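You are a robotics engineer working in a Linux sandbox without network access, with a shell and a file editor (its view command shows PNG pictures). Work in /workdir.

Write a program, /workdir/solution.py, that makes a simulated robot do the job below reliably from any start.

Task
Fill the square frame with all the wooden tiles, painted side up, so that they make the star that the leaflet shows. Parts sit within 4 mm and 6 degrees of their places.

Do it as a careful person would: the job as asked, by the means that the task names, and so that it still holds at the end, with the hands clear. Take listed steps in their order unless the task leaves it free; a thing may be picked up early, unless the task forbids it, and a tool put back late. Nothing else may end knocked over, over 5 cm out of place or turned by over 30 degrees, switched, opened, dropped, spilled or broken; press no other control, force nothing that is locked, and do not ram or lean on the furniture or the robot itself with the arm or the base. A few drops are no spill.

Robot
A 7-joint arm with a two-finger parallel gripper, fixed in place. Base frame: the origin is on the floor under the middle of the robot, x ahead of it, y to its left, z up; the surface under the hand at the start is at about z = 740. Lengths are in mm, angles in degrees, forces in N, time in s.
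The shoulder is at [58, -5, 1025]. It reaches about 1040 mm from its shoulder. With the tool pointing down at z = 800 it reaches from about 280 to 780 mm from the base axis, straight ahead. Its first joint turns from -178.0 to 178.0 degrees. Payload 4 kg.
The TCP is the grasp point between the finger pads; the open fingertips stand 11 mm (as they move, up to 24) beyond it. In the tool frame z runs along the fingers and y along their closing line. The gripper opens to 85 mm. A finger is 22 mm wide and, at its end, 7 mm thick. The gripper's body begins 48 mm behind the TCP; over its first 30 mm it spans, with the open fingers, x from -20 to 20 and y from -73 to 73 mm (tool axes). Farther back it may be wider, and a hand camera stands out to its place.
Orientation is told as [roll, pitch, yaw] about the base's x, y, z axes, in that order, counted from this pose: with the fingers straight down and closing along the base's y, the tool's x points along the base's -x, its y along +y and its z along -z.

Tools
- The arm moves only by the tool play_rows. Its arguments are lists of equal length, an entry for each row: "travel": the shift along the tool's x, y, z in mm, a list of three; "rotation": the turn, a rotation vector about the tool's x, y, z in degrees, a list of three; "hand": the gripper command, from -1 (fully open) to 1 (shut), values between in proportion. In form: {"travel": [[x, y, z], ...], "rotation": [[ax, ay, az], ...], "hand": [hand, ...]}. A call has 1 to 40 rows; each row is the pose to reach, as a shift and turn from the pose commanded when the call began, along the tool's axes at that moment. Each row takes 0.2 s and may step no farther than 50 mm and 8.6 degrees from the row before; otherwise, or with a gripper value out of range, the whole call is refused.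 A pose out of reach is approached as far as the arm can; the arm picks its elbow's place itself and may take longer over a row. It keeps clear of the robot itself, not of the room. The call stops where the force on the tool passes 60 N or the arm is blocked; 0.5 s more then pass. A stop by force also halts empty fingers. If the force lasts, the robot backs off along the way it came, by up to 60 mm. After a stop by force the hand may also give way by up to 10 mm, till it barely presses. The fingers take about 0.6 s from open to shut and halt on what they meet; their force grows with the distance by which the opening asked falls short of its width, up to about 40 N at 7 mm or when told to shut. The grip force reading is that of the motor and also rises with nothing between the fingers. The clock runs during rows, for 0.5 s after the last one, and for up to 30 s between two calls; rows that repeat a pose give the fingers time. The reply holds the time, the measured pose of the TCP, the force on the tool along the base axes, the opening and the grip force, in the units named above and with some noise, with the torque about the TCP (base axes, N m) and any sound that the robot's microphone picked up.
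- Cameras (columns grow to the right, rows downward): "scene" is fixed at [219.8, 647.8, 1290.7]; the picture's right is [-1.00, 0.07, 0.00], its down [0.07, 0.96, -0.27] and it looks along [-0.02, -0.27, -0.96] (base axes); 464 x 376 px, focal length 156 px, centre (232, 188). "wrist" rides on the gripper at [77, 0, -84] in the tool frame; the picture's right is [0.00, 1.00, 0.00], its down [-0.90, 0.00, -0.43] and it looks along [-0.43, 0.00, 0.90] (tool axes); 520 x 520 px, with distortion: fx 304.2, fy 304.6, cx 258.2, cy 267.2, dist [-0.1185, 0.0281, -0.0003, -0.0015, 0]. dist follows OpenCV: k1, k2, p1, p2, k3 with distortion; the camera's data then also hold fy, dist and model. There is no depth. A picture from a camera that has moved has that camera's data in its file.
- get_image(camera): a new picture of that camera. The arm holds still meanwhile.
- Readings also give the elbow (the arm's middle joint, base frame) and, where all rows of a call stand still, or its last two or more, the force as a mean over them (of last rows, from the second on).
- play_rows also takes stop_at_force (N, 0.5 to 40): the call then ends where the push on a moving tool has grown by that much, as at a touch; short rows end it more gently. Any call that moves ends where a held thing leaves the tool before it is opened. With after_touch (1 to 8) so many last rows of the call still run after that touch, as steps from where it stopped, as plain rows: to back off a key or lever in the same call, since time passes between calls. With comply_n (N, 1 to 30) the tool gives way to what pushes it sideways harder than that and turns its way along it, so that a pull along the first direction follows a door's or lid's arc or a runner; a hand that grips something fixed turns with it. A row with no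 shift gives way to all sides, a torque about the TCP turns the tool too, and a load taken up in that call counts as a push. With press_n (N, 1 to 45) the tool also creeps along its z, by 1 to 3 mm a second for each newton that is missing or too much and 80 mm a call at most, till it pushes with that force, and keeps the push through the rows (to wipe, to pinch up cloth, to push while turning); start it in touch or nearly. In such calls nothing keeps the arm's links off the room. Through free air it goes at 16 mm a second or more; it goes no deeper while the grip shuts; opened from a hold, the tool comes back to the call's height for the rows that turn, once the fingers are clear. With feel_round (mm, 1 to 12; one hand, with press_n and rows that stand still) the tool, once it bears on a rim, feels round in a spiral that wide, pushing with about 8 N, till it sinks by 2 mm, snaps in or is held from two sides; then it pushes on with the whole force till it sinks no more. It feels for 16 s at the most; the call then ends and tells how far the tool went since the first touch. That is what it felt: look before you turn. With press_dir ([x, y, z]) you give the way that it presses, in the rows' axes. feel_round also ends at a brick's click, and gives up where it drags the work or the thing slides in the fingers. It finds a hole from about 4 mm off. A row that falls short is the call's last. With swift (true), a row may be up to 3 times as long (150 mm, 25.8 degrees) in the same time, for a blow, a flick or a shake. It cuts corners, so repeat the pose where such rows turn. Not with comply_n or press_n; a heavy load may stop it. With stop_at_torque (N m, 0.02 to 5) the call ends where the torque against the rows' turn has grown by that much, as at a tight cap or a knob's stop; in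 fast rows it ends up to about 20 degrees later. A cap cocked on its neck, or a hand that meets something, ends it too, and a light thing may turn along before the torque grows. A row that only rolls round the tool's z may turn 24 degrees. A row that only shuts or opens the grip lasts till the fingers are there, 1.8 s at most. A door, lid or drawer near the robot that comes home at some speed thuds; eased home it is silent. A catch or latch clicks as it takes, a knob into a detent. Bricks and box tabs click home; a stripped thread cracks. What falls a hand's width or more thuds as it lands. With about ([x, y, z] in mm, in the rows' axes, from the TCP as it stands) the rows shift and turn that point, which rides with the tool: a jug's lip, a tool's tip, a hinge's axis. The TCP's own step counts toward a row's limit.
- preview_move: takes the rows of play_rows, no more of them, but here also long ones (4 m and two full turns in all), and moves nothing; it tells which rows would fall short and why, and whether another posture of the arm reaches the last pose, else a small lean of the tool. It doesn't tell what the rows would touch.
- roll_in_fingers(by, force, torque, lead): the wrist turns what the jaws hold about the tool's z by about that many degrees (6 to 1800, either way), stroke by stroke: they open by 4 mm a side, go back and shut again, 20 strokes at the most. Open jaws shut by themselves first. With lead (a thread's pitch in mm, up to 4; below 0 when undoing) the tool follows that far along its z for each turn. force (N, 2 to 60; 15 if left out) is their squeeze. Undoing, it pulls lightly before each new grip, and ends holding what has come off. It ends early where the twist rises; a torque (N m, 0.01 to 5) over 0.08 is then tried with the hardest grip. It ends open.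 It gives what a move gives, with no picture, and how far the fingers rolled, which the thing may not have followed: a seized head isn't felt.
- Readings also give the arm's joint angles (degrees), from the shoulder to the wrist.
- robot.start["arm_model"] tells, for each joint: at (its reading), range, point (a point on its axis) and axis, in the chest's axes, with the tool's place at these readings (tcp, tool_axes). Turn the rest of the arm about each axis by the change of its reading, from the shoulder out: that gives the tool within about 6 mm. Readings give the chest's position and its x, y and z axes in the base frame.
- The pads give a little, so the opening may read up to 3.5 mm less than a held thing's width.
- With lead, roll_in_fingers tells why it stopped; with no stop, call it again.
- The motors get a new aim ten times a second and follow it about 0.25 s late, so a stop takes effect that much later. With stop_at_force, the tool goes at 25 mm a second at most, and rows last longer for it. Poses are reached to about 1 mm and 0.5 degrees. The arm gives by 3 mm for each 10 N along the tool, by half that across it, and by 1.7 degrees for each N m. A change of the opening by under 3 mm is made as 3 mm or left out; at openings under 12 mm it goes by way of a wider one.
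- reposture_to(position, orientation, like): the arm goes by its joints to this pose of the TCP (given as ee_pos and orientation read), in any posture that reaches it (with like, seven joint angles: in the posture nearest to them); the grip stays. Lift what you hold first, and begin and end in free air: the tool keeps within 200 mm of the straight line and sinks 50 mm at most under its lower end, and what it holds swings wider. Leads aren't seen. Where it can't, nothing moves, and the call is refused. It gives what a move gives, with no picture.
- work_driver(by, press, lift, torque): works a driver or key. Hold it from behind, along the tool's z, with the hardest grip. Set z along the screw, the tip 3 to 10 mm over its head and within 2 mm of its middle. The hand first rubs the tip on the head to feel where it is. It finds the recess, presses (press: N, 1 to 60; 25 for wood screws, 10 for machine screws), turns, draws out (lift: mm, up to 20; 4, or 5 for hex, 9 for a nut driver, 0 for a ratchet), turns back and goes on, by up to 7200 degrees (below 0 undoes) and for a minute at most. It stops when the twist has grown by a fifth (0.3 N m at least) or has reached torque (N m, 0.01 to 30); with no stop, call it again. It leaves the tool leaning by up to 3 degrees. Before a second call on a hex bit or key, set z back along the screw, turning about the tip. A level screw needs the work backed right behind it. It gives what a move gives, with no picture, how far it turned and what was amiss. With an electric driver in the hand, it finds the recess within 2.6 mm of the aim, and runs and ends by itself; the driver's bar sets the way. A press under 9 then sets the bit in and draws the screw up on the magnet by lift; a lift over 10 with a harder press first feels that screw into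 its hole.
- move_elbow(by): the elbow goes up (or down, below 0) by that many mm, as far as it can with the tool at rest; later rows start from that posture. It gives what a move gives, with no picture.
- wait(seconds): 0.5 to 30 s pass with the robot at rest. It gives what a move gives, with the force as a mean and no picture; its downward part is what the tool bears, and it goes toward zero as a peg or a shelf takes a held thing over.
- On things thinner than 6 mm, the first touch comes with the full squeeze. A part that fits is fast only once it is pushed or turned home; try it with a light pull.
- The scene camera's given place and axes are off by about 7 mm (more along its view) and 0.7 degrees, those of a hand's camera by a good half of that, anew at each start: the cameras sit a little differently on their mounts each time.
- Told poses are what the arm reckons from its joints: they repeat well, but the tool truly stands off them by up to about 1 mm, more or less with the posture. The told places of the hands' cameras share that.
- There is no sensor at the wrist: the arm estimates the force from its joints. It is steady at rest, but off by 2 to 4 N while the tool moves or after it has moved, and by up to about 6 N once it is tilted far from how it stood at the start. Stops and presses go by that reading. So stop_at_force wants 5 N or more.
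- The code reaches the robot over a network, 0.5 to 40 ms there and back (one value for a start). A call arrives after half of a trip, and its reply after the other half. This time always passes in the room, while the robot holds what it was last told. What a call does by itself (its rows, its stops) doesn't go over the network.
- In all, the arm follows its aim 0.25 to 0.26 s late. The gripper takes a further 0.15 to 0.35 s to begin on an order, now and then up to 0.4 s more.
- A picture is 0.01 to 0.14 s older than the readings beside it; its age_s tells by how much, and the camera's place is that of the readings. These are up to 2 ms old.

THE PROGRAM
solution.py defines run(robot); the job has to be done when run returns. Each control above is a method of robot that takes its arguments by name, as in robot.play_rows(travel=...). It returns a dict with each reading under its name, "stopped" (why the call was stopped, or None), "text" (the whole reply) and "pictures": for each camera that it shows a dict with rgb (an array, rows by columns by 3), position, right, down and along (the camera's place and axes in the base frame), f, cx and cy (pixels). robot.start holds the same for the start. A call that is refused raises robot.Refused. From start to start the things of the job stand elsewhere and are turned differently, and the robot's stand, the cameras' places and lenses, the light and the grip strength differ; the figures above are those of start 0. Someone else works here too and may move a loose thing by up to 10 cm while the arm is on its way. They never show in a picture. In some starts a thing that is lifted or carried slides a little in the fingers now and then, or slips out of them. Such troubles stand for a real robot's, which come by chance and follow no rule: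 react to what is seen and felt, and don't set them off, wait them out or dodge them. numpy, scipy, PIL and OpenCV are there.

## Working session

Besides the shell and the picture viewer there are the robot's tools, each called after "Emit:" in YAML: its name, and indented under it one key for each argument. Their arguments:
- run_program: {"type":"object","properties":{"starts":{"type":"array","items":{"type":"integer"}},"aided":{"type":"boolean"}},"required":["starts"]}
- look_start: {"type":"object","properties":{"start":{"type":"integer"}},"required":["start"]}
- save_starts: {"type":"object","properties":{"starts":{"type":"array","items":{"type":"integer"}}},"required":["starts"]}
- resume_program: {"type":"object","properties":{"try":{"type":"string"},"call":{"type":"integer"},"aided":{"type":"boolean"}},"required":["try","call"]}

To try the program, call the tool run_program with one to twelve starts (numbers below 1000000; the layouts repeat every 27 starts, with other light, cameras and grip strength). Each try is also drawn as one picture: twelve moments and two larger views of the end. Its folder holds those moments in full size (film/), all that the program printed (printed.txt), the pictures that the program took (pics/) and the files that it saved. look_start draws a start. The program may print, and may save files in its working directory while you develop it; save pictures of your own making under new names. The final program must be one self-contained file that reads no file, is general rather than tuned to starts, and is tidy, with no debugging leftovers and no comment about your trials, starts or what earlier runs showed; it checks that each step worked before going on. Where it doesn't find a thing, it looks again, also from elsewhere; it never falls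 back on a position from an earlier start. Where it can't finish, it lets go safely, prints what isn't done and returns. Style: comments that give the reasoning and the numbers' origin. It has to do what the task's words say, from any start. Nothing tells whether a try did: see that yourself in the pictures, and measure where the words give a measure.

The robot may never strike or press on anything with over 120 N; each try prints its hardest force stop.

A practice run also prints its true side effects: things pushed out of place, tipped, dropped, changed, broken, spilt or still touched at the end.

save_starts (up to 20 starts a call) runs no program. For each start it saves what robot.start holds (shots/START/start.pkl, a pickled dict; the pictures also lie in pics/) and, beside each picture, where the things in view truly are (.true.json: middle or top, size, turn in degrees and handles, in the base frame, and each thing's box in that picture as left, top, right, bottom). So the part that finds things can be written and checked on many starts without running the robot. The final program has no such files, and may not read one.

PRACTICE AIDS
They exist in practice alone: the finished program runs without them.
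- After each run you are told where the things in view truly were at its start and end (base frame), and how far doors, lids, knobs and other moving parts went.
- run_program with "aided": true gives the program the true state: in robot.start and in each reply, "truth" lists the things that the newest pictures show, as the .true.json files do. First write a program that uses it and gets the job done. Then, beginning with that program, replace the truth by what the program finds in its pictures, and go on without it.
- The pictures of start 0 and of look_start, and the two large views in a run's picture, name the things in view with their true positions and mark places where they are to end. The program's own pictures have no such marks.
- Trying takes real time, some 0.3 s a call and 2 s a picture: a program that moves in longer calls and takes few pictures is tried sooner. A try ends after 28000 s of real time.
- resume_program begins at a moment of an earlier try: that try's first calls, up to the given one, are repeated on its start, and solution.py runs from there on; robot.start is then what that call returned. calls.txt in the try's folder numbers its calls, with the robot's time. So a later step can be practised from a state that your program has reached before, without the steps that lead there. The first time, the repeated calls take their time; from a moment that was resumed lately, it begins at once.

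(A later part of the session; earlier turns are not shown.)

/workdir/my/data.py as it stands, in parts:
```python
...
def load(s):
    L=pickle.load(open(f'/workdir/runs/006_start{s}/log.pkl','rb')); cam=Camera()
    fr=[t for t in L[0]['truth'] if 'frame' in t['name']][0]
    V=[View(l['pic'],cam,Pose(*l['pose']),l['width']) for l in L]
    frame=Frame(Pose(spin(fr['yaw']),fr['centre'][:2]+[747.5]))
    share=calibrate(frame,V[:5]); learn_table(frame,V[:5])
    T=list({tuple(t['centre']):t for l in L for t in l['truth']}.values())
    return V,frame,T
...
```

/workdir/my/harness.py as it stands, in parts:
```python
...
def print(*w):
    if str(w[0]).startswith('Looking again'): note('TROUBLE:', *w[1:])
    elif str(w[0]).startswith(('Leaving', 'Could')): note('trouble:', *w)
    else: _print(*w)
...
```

Emit:
run_program:
  starts: [308,309,310,311,312,313,314,315,316,317,318,319]

```text
start 308: the program ran to its end; ended at 829 s after 427 calls; force stops 0; side effects: none; picture: runs/024_start308/film.png
truly, at the start (base frame, mm): square tile frame middle [423.0, 536.0, 748.0], turned -45.0 degrees; square tile middle [32.0, 712.0, 764.0], turned 149.0 degrees; square tile middle [301.0, 707.0, 764.0], turned 142.0 degrees; square tile middle [617.0, 140.0, 764.0], turned 2.0 degrees; square tile middle [598.0, 443.0, 764.0], turned -152.0 degrees; triangle tile middle [242.0, 551.0, 761.0], turned -119.0 degrees; triangle tile middle [166.0, 695.0, 764.0], turned 51.0 degrees; triangle tile middle [589.0, 306.0, 764.0], turned 44.0 degrees; triangle tile middle [733.0, 279.0, 764.0], turned -75.0 degrees; diamond tile middle [125.0, 642.0, 766.0], turned -43.0 degrees; diamond tile middle [148.0, 822.0, 766.0], turned 129.0 degrees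; diamond tile middle [397.0, 326.0, 750.0], turned -56.0 degrees; diamond tile middle [658.0, 245.0, 766.0], turned -48.0 degrees; diamond tile middle [96.0, 756.0, 769.0], turned -42.0 degrees; diamond tile middle [289.0, 597.0, 756.0], turned -126.0 degrees; diamond tile middle [541.0, 258.0, 769.0], turned -41.0 degrees
truly, at the end (base frame, mm): square tile frame middle [423.0, 536.0, 748.0], turned -45.0 degrees; square tile middle [503.0, 536.0, 755.0], turned 135.0 degrees; square tile middle [423.0, 616.0, 755.0], turned 135.0 degrees; square tile middle [342.0, 536.0, 755.0], turned 45.0 degrees; square tile middle [423.0, 455.0, 755.0], turned -135.0 degrees; triangle tile middle [378.0, 581.0, 755.0], turned 135.0 degrees; triangle tile middle [468.0, 491.0, 755.0], turned -45.0 degrees; triangle tile middle [468.0, 581.0, 755.0], turned 45.0 degrees; triangle tile middle [378.0, 491.0, 755.0], turned -135.0 degrees; diamond tile middle [383.0, 519.0, 758.0], turned 0.0 degrees; diamond tile middle [463.0, 553.0, 758.0], turned -180.0 degrees; diamond tile middle [406.0, 577.0, 758.0], turned -90.0 degrees; diamond tile middle [440.0, 495.0, 758.0], turned -90.0 degrees; diamond tile middle [439.0, 576.0, 761.0], turned 45.0 degrees; diamond tile middle [407.0, 496.0, 761.0], turned -135.0 degrees; diamond tile middle [383.0, 553.0, 761.0], turned -45.0 degrees
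The star is complete.
t 828.5 cpu 80 troubles 2 [361 694] the tile has slipped out|[397 768] the tile has slipped out

start 309: the program ran to its end; ended at 572 s after 296 calls; force stops 0; side effects: none; picture: runs/024_start309/film.png
truly, at the start (base frame, mm): square tile frame middle [458.0, 430.0, 748.0], turned -45.0 degrees; square tile middle [121.0, 635.0, 764.0], turned -52.0 degrees; square tile middle [351.0, 589.0, 764.0], turned -43.0 degrees; square tile middle [636.0, 16.0, 757.0], turned -108.0 degrees; square tile middle [641.0, 310.0, 764.0], turned -145.0 degrees; triangle tile middle [236.0, 491.0, 764.0], turned 45.0 degrees; triangle tile middle [291.0, 659.0, 764.0], turned -120.0 degrees; triangle tile middle [624.0, 200.0, 764.0], turned 44.0 degrees; triangle tile middle [797.0, 186.0, 764.0], turned 118.0 degrees; diamond tile middle [180.0, 565.0, 766.0], turned -55.0 degrees; diamond tile middle [219.0, 762.0, 766.0], turned -92.0 degrees; diamond tile middle [579.0, 368.0, 766.0], turned -99.0 degrees; diamond tile middle [718.0, 83.0, 763.0], turned -44.0 degrees; diamond tile middle [177.0, 682.0, 769.0], turned -54.0 degrees; diamond tile middle [295.0, 542.0, 769.0], turned -54.0 degrees; diamond tile middle [582.0, 114.0, 769.0], turned 117.0 degrees
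truly, at the end (base frame, mm): square tile frame middle [458.0, 430.0, 748.0], turned -45.0 degrees; square tile middle [458.0, 511.0, 755.0], turned -45.0 degrees; square tile middle [377.0, 430.0, 755.0], turned -45.0 degrees; square tile middle [539.0, 430.0, 755.0], turned -45.0 degrees; square tile middle [458.0, 349.0, 755.0], turned -135.0 degrees; triangle tile middle [504.0, 475.0, 755.0], turned 45.0 degrees; triangle tile middle [414.0, 385.0, 755.0], turned -135.0 degrees; triangle tile middle [413.0, 476.0, 755.0], turned 135.0 degrees; triangle tile middle [504.0, 385.0, 755.0], turned -45.0 degrees; diamond tile middle [476.0, 390.0, 758.0], turned -90.0 degrees; diamond tile middle [499.0, 447.0, 758.0], turned -180.0 degrees; diamond tile middle [442.0, 471.0, 758.0], turned -89.0 degrees; diamond tile middle [418.0, 413.0, 758.0], turned 180.0 degrees; diamond tile middle [442.0, 390.0, 761.0], turned -135.0 degrees; diamond tile middle [498.0, 414.0, 761.0], turned -45.0 degrees; diamond tile middle [476.0, 471.0, 761.0], turned 46.0 degrees
The star is complete.
t 572.0 cpu 61 troubles 0

start 310: the program ran to its end; ended at 641 s after 340 calls; force stops 0; side effects: none; picture: runs/024_start310/film.png
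truly, at the start (base frame, mm): square tile frame middle [301.0, 496.0, 748.0], turned -45.0 degrees; square tile middle [-72.0, 727.0, 759.0], turned -87.0 degrees; square tile middle [231.0, 648.0, 764.0], turned 90.0 degrees; square tile middle [477.0, 151.0, 764.0], turned -56.0 degrees; square tile middle [478.0, 425.0, 764.0], turned 87.0 degrees; triangle tile middle [72.0, 551.0, 764.0], turned 174.0 degrees; triangle tile middle [138.0, 757.0, 764.0], turned -9.0 degrees; triangle tile middle [477.0, 265.0, 764.0], turned 36.0 degrees; triangle tile middle [639.0, 219.0, 764.0], turned -20.0 degrees; diamond tile middle [11.0, 608.0, 766.0], turned -114.0 degrees; diamond tile middle [54.0, 829.0, 764.0], turned 97.0 degrees; diamond tile middle [346.0, 296.0, 766.0], turned -146.0 degrees; diamond tile middle [556.0, 203.0, 766.0], turned 111.0 degrees; diamond tile middle [30.0, 734.0, 769.0], turned -53.0 degrees; diamond tile middle [151.0, 596.0, 769.0], turned -53.0 degrees; diamond tile middle [422.0, 225.0, 769.0], turned -49.0 degrees
truly, at the end (base frame, mm): square tile frame middle [301.0, 496.0, 748.0], turned -45.0 degrees; square tile middle [221.0, 495.0, 755.0], turned -135.0 degrees; square tile middle [302.0, 415.0, 755.0], turned 45.0 degrees; square tile middle [382.0, 496.0, 755.0], turned -45.0 degrees; square tile middle [301.0, 577.0, 755.0], turned 45.0 degrees; triangle tile middle [256.0, 541.0, 755.0], turned 135.0 degrees; triangle tile middle [347.0, 451.0, 755.0], turned -45.0 degrees; triangle tile middle [347.0, 541.0, 755.0], turned 45.0 degrees; triangle tile middle [256.0, 451.0, 755.0], turned -135.0 degrees; diamond tile middle [285.0, 536.0, 758.0], turned -89.0 degrees; diamond tile middle [262.0, 479.0, 758.0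], turned 0.0 degrees; diamond tile middle [342.0, 513.0, 758.0], turned -180.0 degrees; diamond tile middle [319.0, 456.0, 758.0], turned 90.0 degrees; diamond tile middle [319.0, 536.0, 761.0], turned -134.0 degrees; diamond tile middle [261.0, 512.0, 761.0], turned -45.0 degrees; diamond tile middle [286.0, 456.0, 761.0], turned -135.0 degrees
The star is complete.
t 641.2 cpu 67 troubles 1 [195 361] the yellow diamond is not where it was

start 311: the program ran to its end; ended at 635 s after 323 calls; force stops 0; side effects: none; picture: runs/024_start311/film.png
truly, at the start (base frame, mm): square tile frame middle [352.0, 395.0, 748.0], turned -45.0 degrees; square tile middle [10.0, 592.0, 764.0], turned -55.0 degrees; square tile middle [229.0, 569.0, 764.0], turned 73.0 degrees; square tile middle [544.0, -7.0, 762.0], turned -13.0 degrees; square tile middle [492.0, 317.0, 764.0], turned -86.0 degrees; triangle tile middle [142.0, 363.0, 756.0], turned -82.0 degrees; triangle tile middle [155.0, 597.0, 764.0], turned 117.0 degrees; triangle tile middle [516.0, 163.0, 764.0], turned 48.0 degrees; triangle tile middle [633.0, 158.0, 764.0], turned 47.0 degrees; diamond tile middle [29.0, 482.0, 762.0], turned 166.0 degrees; diamond tile middle [137.0, 694.0, 766.0], turned -93.0 degrees; diamond tile middle [349.0, 179.0, 766.0], turned -37.0 degrees; diamond tile middle [589.0, 107.0, 766.0], turned -44.0 degrees; diamond tile middle [68.0, 636.0, 769.0], turned -57.0 degrees; diamond tile middle [199.0, 456.0, 769.0], turned 94.0 degrees; diamond tile middle [463.0, 73.0, 769.0], turned -120.0 degrees
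truly, at the end (base frame, mm): square tile frame middle [352.0, 395.0, 748.0], turned -45.0 degrees; square tile middle [433.0, 394.0, 755.0], turned -45.0 degrees; square tile middle [352.0, 475.0, 755.0], turned 46.0 degrees; square tile middle [272.0, 395.0, 755.0], turned -135.0 degrees; square tile middle [352.0, 314.0, 755.0], turned -45.0 degrees; triangle tile middle [307.0, 350.0, 755.0], turned -135.0 degrees; triangle tile middle [308.0, 440.0, 755.0], turned 135.0 degrees; triangle tile middle [398.0, 440.0, 755.0], turned 45.0 degrees; triangle tile middle [397.0, 350.0, 755.0], turned -45.0 degrees; diamond tile middle [370.0, 354.0, 758.0], turned 90.0 degrees; diamond tile middle [336.0, 435.0, 758.0], turned -90.0 degrees; diamond tile middle [312.0, 378.0, 758.0], turned 0.0 degrees; diamond tile middle [393.0, 411.0, 758.0], turned 0.0 degrees; diamond tile middle [336.0, 354.0, 761.0], turned -135.0 degrees; diamond tile middle [312.0, 412.0, 761.0], turned 135.0 degrees; diamond tile middle [369.0, 435.0, 761.0], turned -135.0 degrees
The star is complete.
t 635.0 cpu 66 troubles 0

start 312: the program ran to its end; ended at 1075 s after 523 calls; force stops 0; side effects: none; picture: runs/024_start312/film.png
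truly, at the start (base frame, mm): square tile frame middle [352.0, 465.0, 748.0], turned -45.0 degrees; square tile middle [-12.0, 627.0, 764.0], turned -98.0 degrees; square tile middle [235.0, 653.0, 764.0], turned -102.0 degrees; square tile middle [535.0, 122.0, 764.0], turned -48.0 degrees; square tile middle [523.0, 365.0, 764.0], turned 150.0 degrees; triangle tile middle [139.0, 430.0, 756.0], turned -103.0 degrees; triangle tile middle [122.0, 631.0, 764.0], turned 43.0 degrees; triangle tile middle [502.0, 268.0, 764.0], turned 95.0 degrees; triangle tile middle [635.0, 222.0, 764.0], turned 43.0 degrees; diamond tile middle [74.0, 583.0, 766.0], turned -51.0 degrees; diamond tile middle [133.0, 820.0, 756.0], turned -48.0 degrees; diamond tile middle [405.0, 252.0, 766.0], turned -49.0 degrees; diamond tile middle [587.0, 174.0, 766.0], turned -48.0 degrees; diamond tile middle [61.0, 700.0, 769.0], turned -49.0 degrees; diamond tile middle [191.0, 570.0, 769.0], turned -49.0 degrees; diamond tile middle [411.0, 135.0, 756.0], turned -57.0 degrees
truly, at the end (base frame, mm): square tile frame middle [352.0, 465.0, 748.0], turned -45.0 degrees; square tile middle [352.0, 546.0, 755.0], turned -135.0 degrees; square tile middle [272.0, 466.0, 755.0], turned -135.0 degrees; square tile middle [352.0, 385.0, 755.0], turned -45.0 degrees; square tile middle [433.0, 465.0, 755.0], turned 135.0 degrees; triangle tile middle [307.0, 420.0, 755.0], turned -135.0 degrees; triangle tile middle [398.0, 510.0, 755.0], turned 45.0 degrees; triangle tile middle [306.0, 510.0, 755.0], turned 135.0 degrees; triangle tile middle [398.0, 420.0, 755.0], turned -45.0 degrees; diamond tile middle [335.0, 506.0, 758.0], turned -89.0 degrees; diamond tile middle [311.0, 449.0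, 758.0], turned 1.0 degrees; diamond tile middle [369.0, 425.0, 758.0], turned -90.0 degrees; diamond tile middle [393.0, 482.0, 758.0], turned 1.0 degrees; diamond tile middle [369.0, 505.0, 761.0], turned -133.0 degrees; diamond tile middle [392.0, 448.0, 761.0], turned -44.0 degrees; diamond tile middle [335.0, 425.0, 761.0], turned -135.0 degrees
The star is complete.
t 1074.9 cpu 92 troubles 3 [93 186] the white triangle is not where it was|[313 614] the slot for the red diamond is too narrow|[470 955] the arm did not get there: out of reach

start 313: the program ran to its end; ended at 817 s after 416 calls; force stops 0; side effects: none; picture: runs/024_start313/film.png
truly, at the start (base frame, mm): square tile frame middle [387.0, 430.0, 748.0], turned -45.0 degrees; square tile middle [21.0, 646.0, 764.0], turned 128.0 degrees; square tile middle [305.0, 576.0, 764.0], turned 154.0 degrees; square tile middle [608.0, 32.0, 756.0], turned -43.0 degrees; square tile middle [509.0, 338.0, 764.0], turned -14.0 degrees; triangle tile middle [216.0, 396.0, 748.0], turned -89.0 degrees; triangle tile middle [215.0, 699.0, 764.0], turned -137.0 degrees; triangle tile middle [539.0, 189.0, 764.0], turned 43.0 degrees; triangle tile middle [692.0, 208.0, 761.0], turned -13.0 degrees; diamond tile middle [125.0, 504.0, 766.0], turned 159.0 degrees; diamond tile middle [134.0, 764.0, 766.0], turned 170.0 degrees; diamond tile middle [427.0, 208.0, 766.0], turned -50.0 degrees; diamond tile middle [607.0, 127.0, 766.0], turned -49.0 degrees; diamond tile middle [96.0, 665.0, 769.0], turned -49.0 degrees; diamond tile middle [226.0, 535.0, 769.0], turned -49.0 degrees; diamond tile middle [491.0, 142.0, 769.0], turned -42.0 degrees
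truly, at the end (base frame, mm): square tile frame middle [388.0, 430.0, 748.0], turned -45.0 degrees; square tile middle [388.0, 349.0, 755.0], turned 135.0 degrees; square tile middle [388.0, 511.0, 755.0], turned 135.0 degrees; square tile middle [468.0, 430.0, 755.0], turned -45.0 degrees; square tile middle [307.0, 430.0, 755.0], turned -45.0 degrees; triangle tile middle [342.0, 475.0, 755.0], turned 135.0 degrees; triangle tile middle [343.0, 385.0, 755.0], turned -135.0 degrees; triangle tile middle [433.0, 475.0, 755.0], turned 45.0 degrees; triangle tile middle [433.0, 385.0, 755.0], turned -45.0 degrees; diamond tile middle [347.0, 413.0, 758.0], turned -179.0 degrees; diamond tile middle [428.0, 447.0, 758.0], turned -180.0 degrees; diamond tile middle [371.0, 471.0, 758.0], turned -90.0 degrees; diamond tile middle [405.0, 389.0, 758.0], turned -90.0 degrees; diamond tile middle [405.0, 470.0, 761.0], turned -135.0 degrees; diamond tile middle [428.0, 413.0, 761.0], turned -45.0 degrees; diamond tile middle [372.0, 390.0, 761.0], turned 45.0 degrees
The star is complete.
t 817.1 cpu 95 troubles 4 [33 90] something new lies by the green square|[124 254] something new lies by the white triangle|[160 331] the white triangle is not where it was|[196 399] something new lies in the frame

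start 314: the program ran to its end; ended at 649 s after 346 calls; force stops 0; side effects: none; picture: runs/024_start314/film.png
truly, at the start (base frame, mm): square tile frame middle [352.0, 465.0, 748.0], turned -45.0 degrees; square tile middle [4.0, 673.0, 764.0], turned -49.0 degrees; square tile middle [274.0, 592.0, 758.0], turned -136.0 degrees; square tile middle [535.0, 122.0, 764.0], turned -48.0 degrees; square tile middle [537.0, 317.0, 764.0], turned -151.0 degrees; triangle tile middle [121.0, 502.0, 764.0], turned -93.0 degrees; triangle tile middle [208.0, 715.0, 764.0], turned 94.0 degrees; triangle tile middle [518.0, 235.0, 764.0], turned 44.0 degrees; triangle tile middle [665.0, 249.0, 764.0], turned -48.0 degrees; diamond tile middle [67.0, 606.0, 766.0], turned -52.0 degrees; diamond tile middle [110.0, 773.0, 766.0], turned -47.0 degrees; diamond tile middle [319.0, 246.0, 756.0], turned -73.0 degrees; diamond tile middle [587.0, 174.0, 766.0], turned -48.0 degrees; diamond tile middle [57.0, 723.0, 769.0], turned -51.0 degrees; diamond tile middle [183.0, 589.0, 769.0], turned -51.0 degrees; diamond tile middle [470.0, 187.0, 769.0], turned -41.0 degrees
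truly, at the end (base frame, mm): square tile frame middle [352.0, 465.0, 748.0], turned -45.0 degrees; square tile middle [352.0, 545.0, 755.0], turned -45.0 degrees; square tile middle [433.0, 465.0, 755.0], turned -135.0 degrees; square tile middle [272.0, 465.0, 755.0], turned -45.0 degrees; square tile middle [352.0, 384.0, 755.0], turned -135.0 degrees; triangle tile middle [307.0, 420.0, 755.0], turned -135.0 degrees; triangle tile middle [307.0, 510.0, 755.0], turned 135.0 degrees; triangle tile middle [396.0, 510.0, 755.0], turned 45.0 degrees; triangle tile middle [397.0, 420.0, 755.0], turned -45.0 degrees; diamond tile middle [335.0, 505.0, 758.0], turned -91.0 degrees; diamond tile middle [392.0, 482.0, 758.0], turned 0.0 degrees; diamond tile middle [312.0, 448.0, 758.0], turned 180.0 degrees; diamond tile middle [369.0, 424.0, 758.0], turned -90.0 degrees; diamond tile middle [335.0, 425.0, 761.0], turned -135.0 degrees; diamond tile middle [311.0, 481.0, 761.0], turned -46.0 degrees; diamond tile middle [392.0, 448.0, 761.0], turned -45.0 degrees
The star is complete.
t 649.2 cpu 70 troubles 1 [145 274] the white triangle is not where it was

start 315: the program ran to its end; ended at 632 s after 333 calls; force stops 0; side effects: none; picture: runs/024_start315/film.png
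truly, at the start (base frame, mm): square tile frame middle [330.0, 470.0, 748.0], turned 47.0 degrees; square tile middle [-13.0, 645.0, 764.0], turned -41.0 degrees; square tile middle [251.0, 619.0, 764.0], turned -47.0 degrees; square tile middle [565.0, 90.0, 760.0], turned -12.0 degrees; square tile middle [502.0, 367.0, 764.0], turned -42.0 degrees; triangle tile middle [127.0, 499.0, 764.0], turned -90.0 degrees; triangle tile middle [101.0, 639.0, 764.0], turned 50.0 degrees; triangle tile middle [509.0, 246.0, 764.0], turned 43.0 degrees; triangle tile middle [653.0, 233.0, 764.0], turned -45.0 degrees; diamond tile middle [193.0, 757.0, 759.0], turned -147.0 degrees; diamond tile middle [79.0, 758.0, 766.0], turned -39.0 degrees; diamond tile middle [396.0, 266.0, 766.0], turned -50.0 degrees; diamond tile middle [576.0, 183.0, 766.0], turned -50.0 degrees; diamond tile middle [33.0, 701.0, 769.0], turned -43.0 degrees; diamond tile middle [176.0, 586.0, 769.0], turned -43.0 degrees; diamond tile middle [469.0, 138.0, 769.0], turned 128.0 degrees
truly, at the end (base frame, mm): square tile frame middle [330.0, 470.0, 748.0], turned 47.0 degrees; square tile middle [410.0, 473.0, 755.0], turned -43.0 degrees; square tile middle [249.0, 467.0, 755.0], turned -43.0 degrees; square tile middle [333.0, 390.0, 755.0], turned -43.0 degrees; square tile middle [327.0, 551.0, 755.0], turned -43.0 degrees; triangle tile middle [286.0, 423.0, 755.0], turned -133.0 degrees; triangle tile middle [374.0, 517.0, 755.0], turned 47.0 degrees; triangle tile middle [283.0, 514.0, 755.0], turned 137.0 degrees; triangle tile middle [377.0, 426.0, 755.0], turned -43.0 degrees; diamond tile middle [369.0, 489.0, 758.0], turned -178.0 degrees; diamond tile middle [290.0, 452.0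, 758.0], turned 2.0 degrees; diamond tile middle [348.0, 430.0, 758.0], turned -88.0 degrees; diamond tile middle [312.0, 511.0, 758.0], turned -87.0 degrees; diamond tile middle [315.0, 429.0, 761.0], turned -133.0 degrees; diamond tile middle [288.0, 486.0, 761.0], turned -43.0 degrees; diamond tile middle [345.0, 512.0, 761.0], turned 47.0 degrees
The star is complete.
t 631.6 cpu 69 troubles 0

start 316: the program ran to its end; ended at 22 s after 4 calls; force stops 0; side effects: none; picture: runs/024_start316/film.png
truly, at the start (base frame, mm): square tile frame middle [437.0, 469.0, 748.0], turned -50.0 degrees; square tile middle [33.0, 634.0, 764.0], turned -106.0 degrees; square tile middle [346.0, 606.0, 764.0], turned -52.0 degrees; square tile middle [609.0, 88.0, 764.0], turned -119.0 degrees; square tile middle [579.0, 356.0, 764.0], turned -41.0 degrees; triangle tile middle [197.0, 453.0, 748.0], turned 48.0 degrees; triangle tile middle [185.0, 634.0, 764.0], turned 46.0 degrees; triangle tile middle [589.0, 235.0, 764.0], turned 44.0 degrees; triangle tile middle [737.0, 231.0, 764.0], turned 103.0 degrees; diamond tile middle [140.0, 584.0, 766.0], turned -47.0 degrees; diamond tile middle [170.0, 754.0, 766.0], turned -42.0 degrees; diamond tile middle [401.0, 256.0, 758.0], turned -87.0 degrees; diamond tile middle [658.0, 174.0, 766.0], turned -48.0 degrees; diamond tile middle [121.0, 700.0, 769.0], turned -46.0 degrees; diamond tile middle [258.0, 577.0, 769.0], turned -46.0 degrees; diamond tile middle [541.0, 187.0, 769.0], turned -41.0 degrees
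truly, at the end (base frame, mm): square tile frame middle [437.0, 469.0, 748.0], turned -50.0 degrees; square tile middle [33.0, 634.0, 764.0], turned -106.0 degrees; square tile middle [346.0, 606.0, 764.0], turned -52.0 degrees; square tile middle [609.0, 88.0, 764.0], turned -119.0 degrees; square tile middle [579.0, 356.0, 764.0], turned -41.0 degrees; triangle tile middle [197.0, 453.0, 748.0], turned 48.0 degrees; triangle tile middle [185.0, 634.0, 764.0], turned 46.0 degrees; triangle tile middle [589.0, 235.0, 764.0], turned 44.0 degrees; triangle tile middle [737.0, 231.0, 764.0], turned 103.0 degrees; diamond tile middle [140.0, 584.0, 766.0], turned -47.0 degrees; diamond tile middle [170.0, 754.0, 766.0], turned -42.0 degrees; diamond tile middle [401.0, 256.0, 758.0], turned -87.0 degrees; diamond tile middle [658.0, 174.0, 766.0], turned -48.0 degrees; diamond tile middle [121.0, 700.0, 769.0], turned -46.0 degrees; diamond tile middle [258.0, 577.0, 769.0], turned -46.0 degrees; diamond tile middle [541.0, 187.0, 769.0], turned -41.0 degrees
Stopped: the frame was not found
Not laid: green square, green square, green square, green square, white triangle, white triangle, white triangle, white triangle, yellow diamond, yellow diamond, yellow diamond, yellow diamond, red diamond, red diamond, red diamond, red diamond
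t 22.0 cpu 19 troubles 0

start 317: the program ran to its end; ended at 952 s after 492 calls; force stops 0; side effects: none; picture: runs/024_start317/film.png
truly, at the start (base frame, mm): square tile frame middle [358.0, 538.0, 748.0], turned -42.0 degrees; square tile middle [-62.0, 717.0, 761.0], turned 175.0 degrees; square tile middle [236.0, 685.0, 764.0], turned -39.0 degrees; square tile middle [534.0, 199.0, 764.0], turned -45.0 degrees; square tile middle [532.0, 428.0, 764.0], turned -49.0 degrees; triangle tile middle [139.0, 546.0, 764.0], turned 30.0 degrees; triangle tile middle [116.0, 696.0, 764.0], turned 43.0 degrees; triangle tile middle [512.0, 311.0, 764.0], turned 46.0 degrees; triangle tile middle [681.0, 251.0, 752.0], turned 9.0 degrees; diamond tile middle [63.0, 631.0, 766.0], turned -105.0 degrees; diamond tile middle [108.0, 817.0, 766.0], turned -46.0 degrees; diamond tile middle [334.0, 355.0, 756.0], turned -134.0 degrees; diamond tile middle [583.0, 253.0, 766.0], turned -46.0 degrees; diamond tile middle [56.0, 766.0, 769.0], turned -50.0 degrees; diamond tile middle [184.0, 634.0, 769.0], turned -50.0 degrees; diamond tile middle [466.0, 261.0, 769.0], turned -38.0 degrees
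truly, at the end (base frame, mm): square tile frame middle [358.0, 539.0, 748.0], turned -42.0 degrees; square tile middle [361.0, 458.0, 755.0], turned -132.0 degrees; square tile middle [438.0, 542.0, 755.0], turned -42.0 degrees; square tile middle [277.0, 535.0, 755.0], turned -42.0 degrees; square tile middle [354.0, 619.0, 755.0], turned -42.0 degrees; triangle tile middle [401.0, 586.0, 755.0], turned 48.0 degrees; triangle tile middle [405.0, 496.0, 755.0], turned -42.0 degrees; triangle tile middle [314.0, 492.0, 755.0], turned -132.0 degrees; triangle tile middle [310.0, 582.0, 755.0], turned 138.0 degrees; diamond tile middle [339.0, 579.0, 758.0], turned -87.0 degrees; diamond tile middle [397.0, 558.0, 758.0], turned -178.0 degrees; diamond tile middle [318.0, 520.0, 758.0], turned -177.0 degrees; diamond tile middle [377.0, 499.0, 758.0], turned -87.0 degrees; diamond tile middle [372.0, 581.0, 761.0], turned -133.0 degrees; diamond tile middle [399.0, 524.0, 761.0], turned -42.0 degrees; diamond tile middle [343.0, 498.0, 761.0], turned 48.0 degrees
The star is complete.
t 951.6 cpu 87 troubles 5 [71 151] the tile has slipped out|[109 222] the tile has slipped out|[124 252] the tile has slipped out|[190 374] the fingers did not close on the white triangle as they should|[375 727] the tile has slipped out

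start 318: the program ran to its end; ended at 803 s after 410 calls; force stops 0; side effects: none; picture: runs/024_start318/film.png
truly, at the start (base frame, mm): square tile frame middle [562.0, 188.0, 748.0], turned -81.0 degrees; square tile middle [422.0, 585.0, 764.0], turned -52.0 degrees; square tile middle [616.0, 350.0, 764.0], turned -69.0 degrees; square tile middle [469.0, -242.0, 764.0], turned -85.0 degrees; square tile middle [601.0, -55.0, 764.0], turned 42.0 degrees; triangle tile middle [466.0, 376.0, 764.0], turned 12.0 degrees; triangle tile middle [666.0, 473.0, 756.0], turned -9.0 degrees; triangle tile middle [523.0, -141.0, 764.0], turned 7.0 degrees; triangle tile middle [608.0, -222.0, 764.0], turned 6.0 degrees; diamond tile middle [394.0, 470.0, 756.0], turned -92.0 degrees; diamond tile middle [594.0, 577.0, 766.0], turned -83.0 degrees; diamond tile middle [416.0, -6.0, 764.0], turned -86.0 degrees; diamond tile middle [541.0, -232.0, 766.0], turned -86.0 degrees; diamond tile middle [522.0, 568.0, 769.0], turned -88.0 degrees; diamond tile middle [544.0, 386.0, 769.0], turned -87.0 degrees; diamond tile middle [456.0, -151.0, 769.0], turned -78.0 degrees
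truly, at the end (base frame, mm): square tile frame middle [562.0, 188.0, 748.0], turned -81.0 degrees; square tile middle [497.0, 235.0, 755.0], turned -81.0 degrees; square tile middle [609.0, 253.0, 755.0], turned -81.0 degrees; square tile middle [515.0, 123.0, 755.0], turned -81.0 degrees; square tile middle [627.0, 140.0, 755.0], turned 9.0 degrees; triangle tile middle [625.0, 198.0, 755.0], turned 9.0 degrees; triangle tile middle [499.0, 179.0, 755.0], turned -171.0 degrees; triangle tile middle [571.0, 125.0, 755.0], turned -81.0 degrees; triangle tile middle [552.0, 251.0, 755.0], turned 99.0 degrees; diamond tile middle [520.0, 198.0, 758.0], turned -36.0 degrees; diamond tile middle [605.0, 177.0, 758.0], turned -36.0 degrees; diamond tile middle [551.0, 145.0, 758.0], turned -126.0 degrees; diamond tile middle [573.0, 231.0, 758.0], turned -126.0 degrees; diamond tile middle [599.0, 211.0, 761.0], turned -171.0 degrees; diamond tile middle [540.0, 225.0, 761.0], turned -82.0 degrees; diamond tile middle [525.0, 165.0, 761.0], turned 9.0 degrees
The star is complete.
t 803.2 cpu 72 troubles 3 [52 115] the fingers did not close on the green square as they should|[67 145] the tile has slipped out|[364 707] the tile has slipped out

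start 319: the program ran to its end; ended at 630 s after 337 calls; force stops 0; side effects: none; picture: runs/024_start319/film.png
truly, at the start (base frame, mm): square tile frame middle [431.0, 475.0, 748.0], turned 37.0 degrees; square tile middle [22.0, 660.0, 764.0], turned 136.0 degrees; square tile middle [332.0, 612.0, 764.0], turned 149.0 degrees; square tile middle [606.0, 122.0, 764.0], turned -48.0 degrees; square tile middle [579.0, 356.0, 764.0], turned -41.0 degrees; triangle tile middle [178.0, 496.0, 764.0], turned 172.0 degrees; triangle tile middle [242.0, 689.0, 764.0], turned 155.0 degrees; triangle tile middle [589.0, 235.0, 764.0], turned 44.0 degrees; triangle tile middle [754.0, 188.0, 760.0], turned -86.0 degrees; diamond tile middle [131.0, 577.0, 766.0], turned -54.0 degrees; diamond tile middle [162.0, 816.0, 758.0], turned 25.0 degrees; diamond tile middle [414.0, 285.0, 761.0], turned 90.0 degrees; diamond tile middle [658.0, 174.0, 766.0], turned -48.0 degrees; diamond tile middle [124.0, 694.0, 769.0], turned -53.0 degrees; diamond tile middle [246.0, 557.0, 769.0], turned -53.0 degrees; diamond tile middle [481.0, 198.0, 769.0], turned -111.0 degrees
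truly, at the end (base frame, mm): square tile frame middle [431.0, 475.0, 748.0], turned 37.0 degrees; square tile middle [420.0, 395.0, 755.0], turned 127.0 degrees; square tile middle [443.0, 555.0, 755.0], turned 127.0 degrees; square tile middle [512.0, 464.0, 755.0], turned -53.0 degrees; square tile middle [351.0, 486.0, 755.0], turned -53.0 degrees; triangle tile middle [393.0, 525.0, 755.0], turned 127.0 degrees; triangle tile middle [381.0, 436.0, 755.0], turned -143.0 degrees; triangle tile middle [483.0, 513.0, 755.0], turned 37.0 degrees; triangle tile middle [470.0, 424.0, 755.0], turned -53.0 degrees; diamond tile middle [421.0, 518.0, 758.0], turned -98.0 degrees; diamond tile middle [389.0, 464.0, 758.0], turned -8.0 degrees; diamond tile middle [443.0, 433.0, 758.0], turned 83.0 degrees; diamond tile middle [474.0, 486.0, 758.0], turned -8.0 degrees; diamond tile middle [410.0, 438.0, 761.0], turned 37.0 degrees; diamond tile middle [393.0, 496.0, 761.0], turned -53.0 degrees; diamond tile middle [454.0, 513.0, 761.0], turned -143.0 degrees
The star is complete.
t 629.6 cpu 65 troubles 0
```

```bash
cd /workdir; cat runs/024_start316/log.txt | cut -c1-150; cat runs/024_start316/calls.txt | cut -c1-300; python3 - <<'E'
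import pickle
s,c=pickle.load(open('/workdir/runs/024_start316/calls.pkl','rb'))
print({k:s[k] for k in ('ee_pos','orientation','joint angles')})
for n,kw,r in c: print(n, r.get('ee_pos'), r.get('joint angles'), r.get('stopped'), r['text'][:300].replace('\n',' '))
E
```

```text
[1 0] frame? 1.0 0.99 [439. 472. 754.]
[1 0] trouble: Leaving out a view: no clear way to [ 439.  472. 1014.]
[1 0] trouble: Leaving out a view: no clear way to [ 491.  326. 1070.]
[1 0] trouble: Leaving out a view: no clear way to [ 581.  140. 1070.]
[1 0] trouble: Leaving out a view: no clear way to [ 338.  463. 1070.]
[1 0] trouble: Leaving out a view: no clear way to [ 491.  326. 1070.]
[3 12] frame? 0.4 0.09 [601. 216. 746.]
[3 12] frame? 0.4 0.11 [530. 376. 751.]
[3 12] frame? 0.38 0.11 [502. 234. 745.]
[3 12] trouble: Leaving out a view: no clear way to [ 338.  463. 1070.]
1 0.0 s get_image
2 11.5 s play_rows
3 11.5 s get_image
4 22.0 s play_rows
{'ee_pos': [449.6, 17.8, 1064.2], 'orientation': [0.1, 0.0, -0.2], 'joint angles': [128.1, -43.0, 79.0, 92.0, 42.3, 96.0, 132.3]}
get_image None None None taken
play_rows [581.0, 141.1, 1069.5] [164.1, -49.1, 100.3, 59.0, 49.6, 103.0, 121.3] None t: 11.5 ee_pos: [581.0, 141.1, 1069.5] orientation: [-0.1, 0.2, -14.8] contact_force: [0.3, 0.7, 0.0] wrist_torque: [-0.12, -0.01, -0.03] grip_width: 85.3 grasp_force: 0.1 joint angles: [164.1, -49.1, 100.3, 59.0, 49.6, 103.0, 121.3] elbow: [365.0, -73.9, 1305.1] joints allow a turn about the tool's
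get_image None None None taken
play_rows [580.9, 140.8, 1069.7] [164.0, -49.1, 100.3, 59.1, 49.6, 103.0, 121.3] None t: 22.0 ee_pos: [580.9, 140.8, 1069.7] orientation: [-0.1, 0.2, -14.8] contact_force: [0.4, 0.8, 0.1] mean force: [0.43, 0.72, 0.14] wrist_torque: [-0.14, 0.0, -0.03] grip_width: 85.3 grasp_force: 0.1 joint angles: [164.0, -49.1, 100.3, 59.1, 49.6, 103.0, 121.3] elbow: [365.0, -73.9, 1305.1] joints 
```

```bash
cd /workdir && grep -A75 "too narrow" runs/024_start312/log.txt | grep -v "frame share\|width\|follow" | cut -c1-165; grep -B8 "too narrow" runs/024_start312/log.txt | cut -c1-165
```

```text
[313 614] TROUBLE: the slot for the red diamond is too narrow
[315 616] held 0.90 0.91 [ 0.13 -0.3   0.01  0.   -0.   -0.01] [ 0.06 -0.29  0.14  0.01 -0.59 -0.11]
[315 616] set down [209. 610. 800.] fall 0 cost 0.0 [-0. -0.  1.]
[339 662] take red diamond [207.8 609.8 769.5] tilt 0 cost 0.0 [-0. -0. -1.] 49.526911934581186
[348 677] held 0.87 0.87 [-0.07 -0.45 -0.03  0.   -0.    0.15] [ 0.1  -0.46 -0.49  0.01 -0.29  0.12]
[350 685] lay red diamond least -0.7 lift 1.2 err [ 0.52  0.73 12.36  0.11 -0.3  -0.25] False high 13.6 [0.2, 0.5, 0.5]
[353 688] held 0.88 0.89 [-0.01  0.3  -0.01  0.   -0.   -0.07] [-0.01  0.3  -0.02  0.02 -0.3  -0.06]
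[355 698] lay red diamond least -0.7 lift 1.2 err [ 0.3  -0.7  -0.24 -0.11  0.2   0.37] True high 1.0 [0.0, 0.7, 0.1]
[359 703] fetch: cost 5.1, of it release 3.5, fall 39 27.0 [ 0.19 -0.25 -0.95] [-0.45  0.77  0.45]
[359 703] take red diamond [411.  135.3 756.6] tilt 91 cost 1.5 [ 0.19 -0.25 -0.95] 44.0
[367 717] held 0.92 0.79 [-0.52  0.63 -0.01  0.    0.   -0.17] [ 0.69  0.31 -1.42  0.02 -0.78  0.21]
[367 717] set down [213. 607. 806.] fall 40 cost 3.6 [-0.45  0.77  0.45]
[379 742] tile? red diamond [198. 627. 762.] 3 share 0.89 area 2158 [193.6 623.5 773.3] 92
[379 742] fetch: cost 5.4, of it release 3.5, fall 38 27.0 [-0.13 -0.1  -0.99] [-0.45  0.79  0.41]
[379 742] take red diamond [193.6 623.5 773.3] tilt 92 cost 1.9 [-0.13 -0.1  -0.99] 44.0
[387 756] held 0.86 0.86 [-0.27  0.26 -0.01  0.   -0.   -0.01] [-0.29  0.22 -0.18  0.02 -0.25  0.06]
[387 756] set down [189. 592. 807.] fall 38 cost 3.6 [-0.45  0.79  0.41]
[400 783] tile? red diamond [186. 599. 762.] 3 share 0.88 area 2136 [184.5 606.  772.9] 93
[400 783] fetch: cost 5.1, of it release 3.5, fall 39 27.0 [-0.29  0.13 -0.95] [ 0.45 -0.77  0.45]
[400 783] take red diamond [184.5 606.  772.9] tilt 93 cost 1.5 [-0.29  0.13 -0.95] 44.0
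[409 800] held 0.69 0.92 [ 1.35  0.14 -0.    0.    0.   -0.71] [ 1.38  0.23 -1.65  0.07  1.15 -0.9 ]
[409 800] set down [182. 593. 807.] fall 42 cost 4.2 [ 0.44 -0.75  0.49]
[415 814] unwind [ 89.4  57.6 -24.8 112.5 110.6  74.7 -38.7]
[424 839] tile? red diamond [198. 587. 762.] 3 share 0.86 area 1948 [204.1 584.3 773.1] 93
[424 839] fetch: cost 5.5, of it release 3.5, fall 38 27.0 [-0.01 -0.16 -0.99] [-0.45 -0.79  0.41]
[424 839] take red diamond [204.1 584.3 773.1] tilt 93 cost 1.9 [-0.01 -0.16 -0.99] 44.0
[432 854] held 0.86 0.86 [ 0.12 -0.66 -0.   -0.   -0.   -0.14] [ 0.94 -0.52 -1.15 -0.02  0.07 -0.52]
[432 854] set down [ 93. 565. 807.] fall 38 cost 3.3 [-0.45 -0.79  0.41]
[438 869] unwind [  83.6   69.1  -41.9  129.4  132.2  101.3 -101. ]
[447 897] tile? red diamond [102. 571. 762.] 3 share 0.85 area 2199 [103.6 578.7 773.4] 92
[447 897] fetch: cost 5.0, of it release 3.5, fall 39 27.0 [ 0.3   0.07 -0.95] [-0.45 -0.77  0.45]
[447 897] take red diamond [103.6 578.7 773.4] tilt 92 cost 1.5 [ 0.3   0.07 -0.95] 44.0
[455 910] held 0.90 0.74 [ 0.16 -0.24  0.02 -0.   -0.    0.45] [ 1.23 -0.02 -1.05 -0.02 -2.69  0.12]
[455 910] set down [191. 588. 806.] fall 40 cost 3.6 [-0.45 -0.77  0.45]
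[463 926] unwind [ 96.5  51.5  34.9  66.4 151.8 -70.1 -34.7]
[469 948] tile? red diamond [162. 634. 762.] 3 share 0.81 area 1005 [155.2 633.4 771.4] 177
[469 948] fetch: cost 6.0, of it release 4.5, fall 48 32.526911934581186 [ 0.53  0.6  -0.6 ] [-0.98  0.    0.21]
[469 948] take red diamond [155.2 633.4 771.4] tilt 177 cost 1.6 [ 0.53  0.6  -0.6 ] 49.526911934581186
[470 955] TROUBLE: the arm did not get there: out of reach
[476 966] fetch: cost 6.2, of it release 4.5, fall 48 32.526911934581186 [ 0.52  0.62 -0.59] [-0.98  0.    0.21]
[476 966] take red diamond [155.3 633.  769.5] tilt 180 cost 1.7 [ 0.52  0.62 -0.59] 49.526911934581186
[484 981] held 0.90 0.90 [-0.57  0.16  0.   -0.    0.    0.34] [-0.36  0.23  0.08  0.01  0.63  0.01]
[484 981] set down [ 93. 627. 797.] fall 48 cost 4.5 [-0.98  0.    0.21]
[491 996] unwind [ 101.7   74.   -27.8   97.   112.3   98.9 -160.7]
[500 1028] tile? red diamond [ 82. 627. 762.] 3 share 0.95 area 2037 [ 88.5 624.4 769.5] 0
[500 1028] take red diamond [ 88.5 624.4 769.5] tilt 0 cost 0.3 [-0.  0. -1.] 49.526911934581186
[510 1047] held 0.87 0.87 [ 0.75 -0.43 -0.    0.   -0.    0.04] [ 0.74 -0.35 -0.07  0.01 -0.66 -0.15]
[304 598]   follow white 0.79 0.77 [ 0.19 -0.19  0.    0.   -0.   -0.2 ]
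[304 598]   follow yello 0.89 0.96 [-0.14 -0.39 -0.    0.   -0.    0.72]
[304 598]   follow yello 0.94 0.94 [-0.05  0.42  0.   -0.   -0.   -0.1 ]
[304 598] take red diamond [ 60.3 700.6 769.5] tilt 0 cost 0.0 [-0.  0. -1.] 49.526911934581186
[306 602]   follow red d 0.96 0.97 [-0.06  0.1   0.   -0.   -0.    0.05]
[309 609] width 32.6 32.526911934581186 33.7
[313 614] held 0.89 0.89 [-0.56 -0.28  0.    0.   -0.   -0.04] [-0.58 -0.22 -0.03  0.01 -0.46 -0.19]
[313 614] frame share 0.92 0.74 [ 0.5   0.13 -0.05 -0.    0.    0.01]
[313 614] TROUBLE: the slot for the red diamond is too narrow
```

```bash
cd /workdir && python3 - <<'E'
import pickle,glob,numpy as np
np.set_printoptions(precision=0,suppress=True,linewidth=200)
rows={}
for f in glob.glob('/workdir/shots/*/start.pkl'):
    s=pickle.load(open(f,'rb')); rows[int(f.split('/')[-2])]=s
for f in glob.glob('/workdir/runs/02[34]*/calls.pkl'):
    s=pickle.load(open(f,'rb'))[0]; rows[int(f.split('/')[-2].split('start')[1])]=s
J=np.array([s['joint angles'] for s in rows.values()]); print(len(J)); print(np.percentile(J,[0,5,25,50,75,95,100],axis=0))
for k,s in sorted(rows.items()):
    j=np.array(s['joint angles'])
    if abs(j[0])>60 or j[1]<5 or abs(j[2])>75 or abs(j[4])>50 or j[5]<0: print(k,j,np.array(s['ee_pos']),np.array(s['elbow']))
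print(np.array(s['arm_model']['range']))
P=np.array([s['ee_pos'] for s in rows.values()]); print(P.min(0),P.max(0))
E
```

```text
92
[[ -46.  -43.  -95.   71.  -22.   65. -159.]
 [ -33.    9.  -65.   78.   -1.   68.   71.]
 [  -3.   17.  -39.   83.    0.   73.  103.]
 [  45.   21.   -4.   86.    1.   77.  130.]
 [  74.   24.   -1.   90.   14.   82.  141.]
 [  94.   31.   20.   95.   25.   86.  147.]
 [ 128.   43.   79.  102.   43.   96.  153.]]
3 [89.  8. -1. 90.  0. 82. 90.] [  60.  371. 1086.] [  67.   61. 1441.]
5 [ 94.  26. -17.  83.   8.  72.  68.] [ -66.  455. 1001.] [  53.  179. 1405.]
6 [ 66.  18.  -1.  86.   0.  76. 113.] [ 229.  399. 1042.] [ 116.  115. 1426.]
10 [ 65.  19.   1.  92.  -0.  69. 116.] [ 246.  389. 1002.] [ 123.  121. 1423.]
11 [ 74.  15.   0.  96.   0.  69. 106.] [ 174.  388. 1007.] [  97.  106. 1430.]
12 [ 66.  17.  -2.  80.   1.  82. 112.] [ 223.  402. 1077.] [ 115.  110. 1427.]
13 [ 94.  23. -12.  78.   4.  80.  74.] [ -36.  458. 1047.] [  54.  163. 1413.]
15 [ 72.  18.  -3.  94.   1.  68. 105.] [172. 404. 998.] [ 104.  121. 1425.]
19 [76. 22. -5. 90.  2. 68. 98.] [136. 440. 989.] [ 101.  150. 1416.]
25 [ 81.  18.   3.  78.  -1.  83. 102.] [ 146.  436. 1078.] [  86.  130. 1424.]
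26 [ 77.  24.   1.  81.  -0.  75. 104.] [ 170.  462. 1018.] [ 104.  166. 1409.]
27 [ 60.  17.  -5.  81.   1.  82. 115.] [ 249.  387. 1075.] [ 124.  102. 1428.]
29 [ 73.   6.  -1.  92.   0.  82. 105.] [ 153.  344. 1088.] [  78.   41. 1443.]
30 [80. 18. -2. 82.  0. 81. 98.] [ 122.  433. 1066.] [  86.  125. 1426.]
31 [94. 22. -1. 82.  0. 77. 85.] [  24.  459. 1034.] [  56.  155. 1416.]
204 [81. 17. -2. 82.  0. 80. 97.] [ 117.  431. 1065.] [  85.  123. 1427.]
208 [ 74.  18.   2.  83.  -0.  79. 108.] [ 191.  418. 1054.] [ 102.  123. 1425.]
209 [95. 10. -0. 92.  0. 78. 85.] [  24.  376. 1065.] [  59.   70. 1440.]
211 [87. 20.  0. 82. -0. 77. 93.] [  86.  452. 1041.] [  74.  145. 1420.]
213 [94. 24. -1. 88.  0. 68. 85.] [ 20. 459. 982.] [  54.  170. 1410.]
217 [ 72.  20.  -2.  91.   1.  69. 105.] [182. 423. 998.] [ 110.  137. 1419.]
220 [87.  8. -1. 92.  0. 79. 93.] [  76.  368. 1074.] [  69.   59. 1441.]
222 [ 67.  23.   0.  78.  -0.  79. 113.] [ 244.  435. 1041.] [ 129.  149. 1412.]
223 [ 73.  18.  -0.  79.   0.  84. 107.] [ 187.  420. 1083.] [ 103.  119. 1426.]
224 [84. 21.  1. 86. -0. 73. 96.] [ 107.  447. 1018.] [  80.  147. 1419.]
225 [ 74.   6.  -1.  92.   0.  82. 105.] [ 152.  344. 1088.] [  78.   42. 1443.]
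229 [83. 22. -4. 90.  2. 68. 93.] [ 97. 450. 987.] [  86.  158. 1414.]
230 [-46.  39. -92.  84.  39.  95. 138.] [ 459.   18. 1082.] [ 230. -194. 1358.]
232 [88. 21. -1. 88.  0. 71. 91.] [  65.  450. 1004.] [  70.  153. 1417.]
233 [ 60.  17.  -3.  84.   1.  80. 117.] [ 259.  380. 1063.] [ 124.  101. 1428.]
238 [84. 21. -3. 84.  1. 75. 93.] [  88.  451. 1027.] [  81.  148. 1418.]
302 [77. 21. -5. 88.  2. 71. 98.] [ 131.  440. 1004.] [  99.  146. 1418.]
304 [-46.  43. -95.  88.  43.  95. 134.] [ 460.   18. 1060.] [ 247. -212. 1337.]
305 [ 66.  14.  -1.  93.   0.  73. 114.] [ 222.  372. 1029.] [ 109.   94. 1432.]
306 [96. 24. -2. 87.  1. 69. 81.] [ -5. 460. 987.] [  47.  171. 1409.]
309 [84. 20. -0. 85.  0. 75. 96.] [ 104.  448. 1029.] [  80.  144. 1420.]
316 [128. -43.  79.  92.  42.  96. 132.] [ 450.   18. 1064.] [ 243. -216. 1337.]
[[-175.  175.]
 [-126.  126.]
 [-175.  175.]
 [   2.  145.]
 [-175.  175.]
 [-117.  117.]
 [-175.  175.]]
[ -66. -126.  978.] [ 543.  462. 1088.]
```

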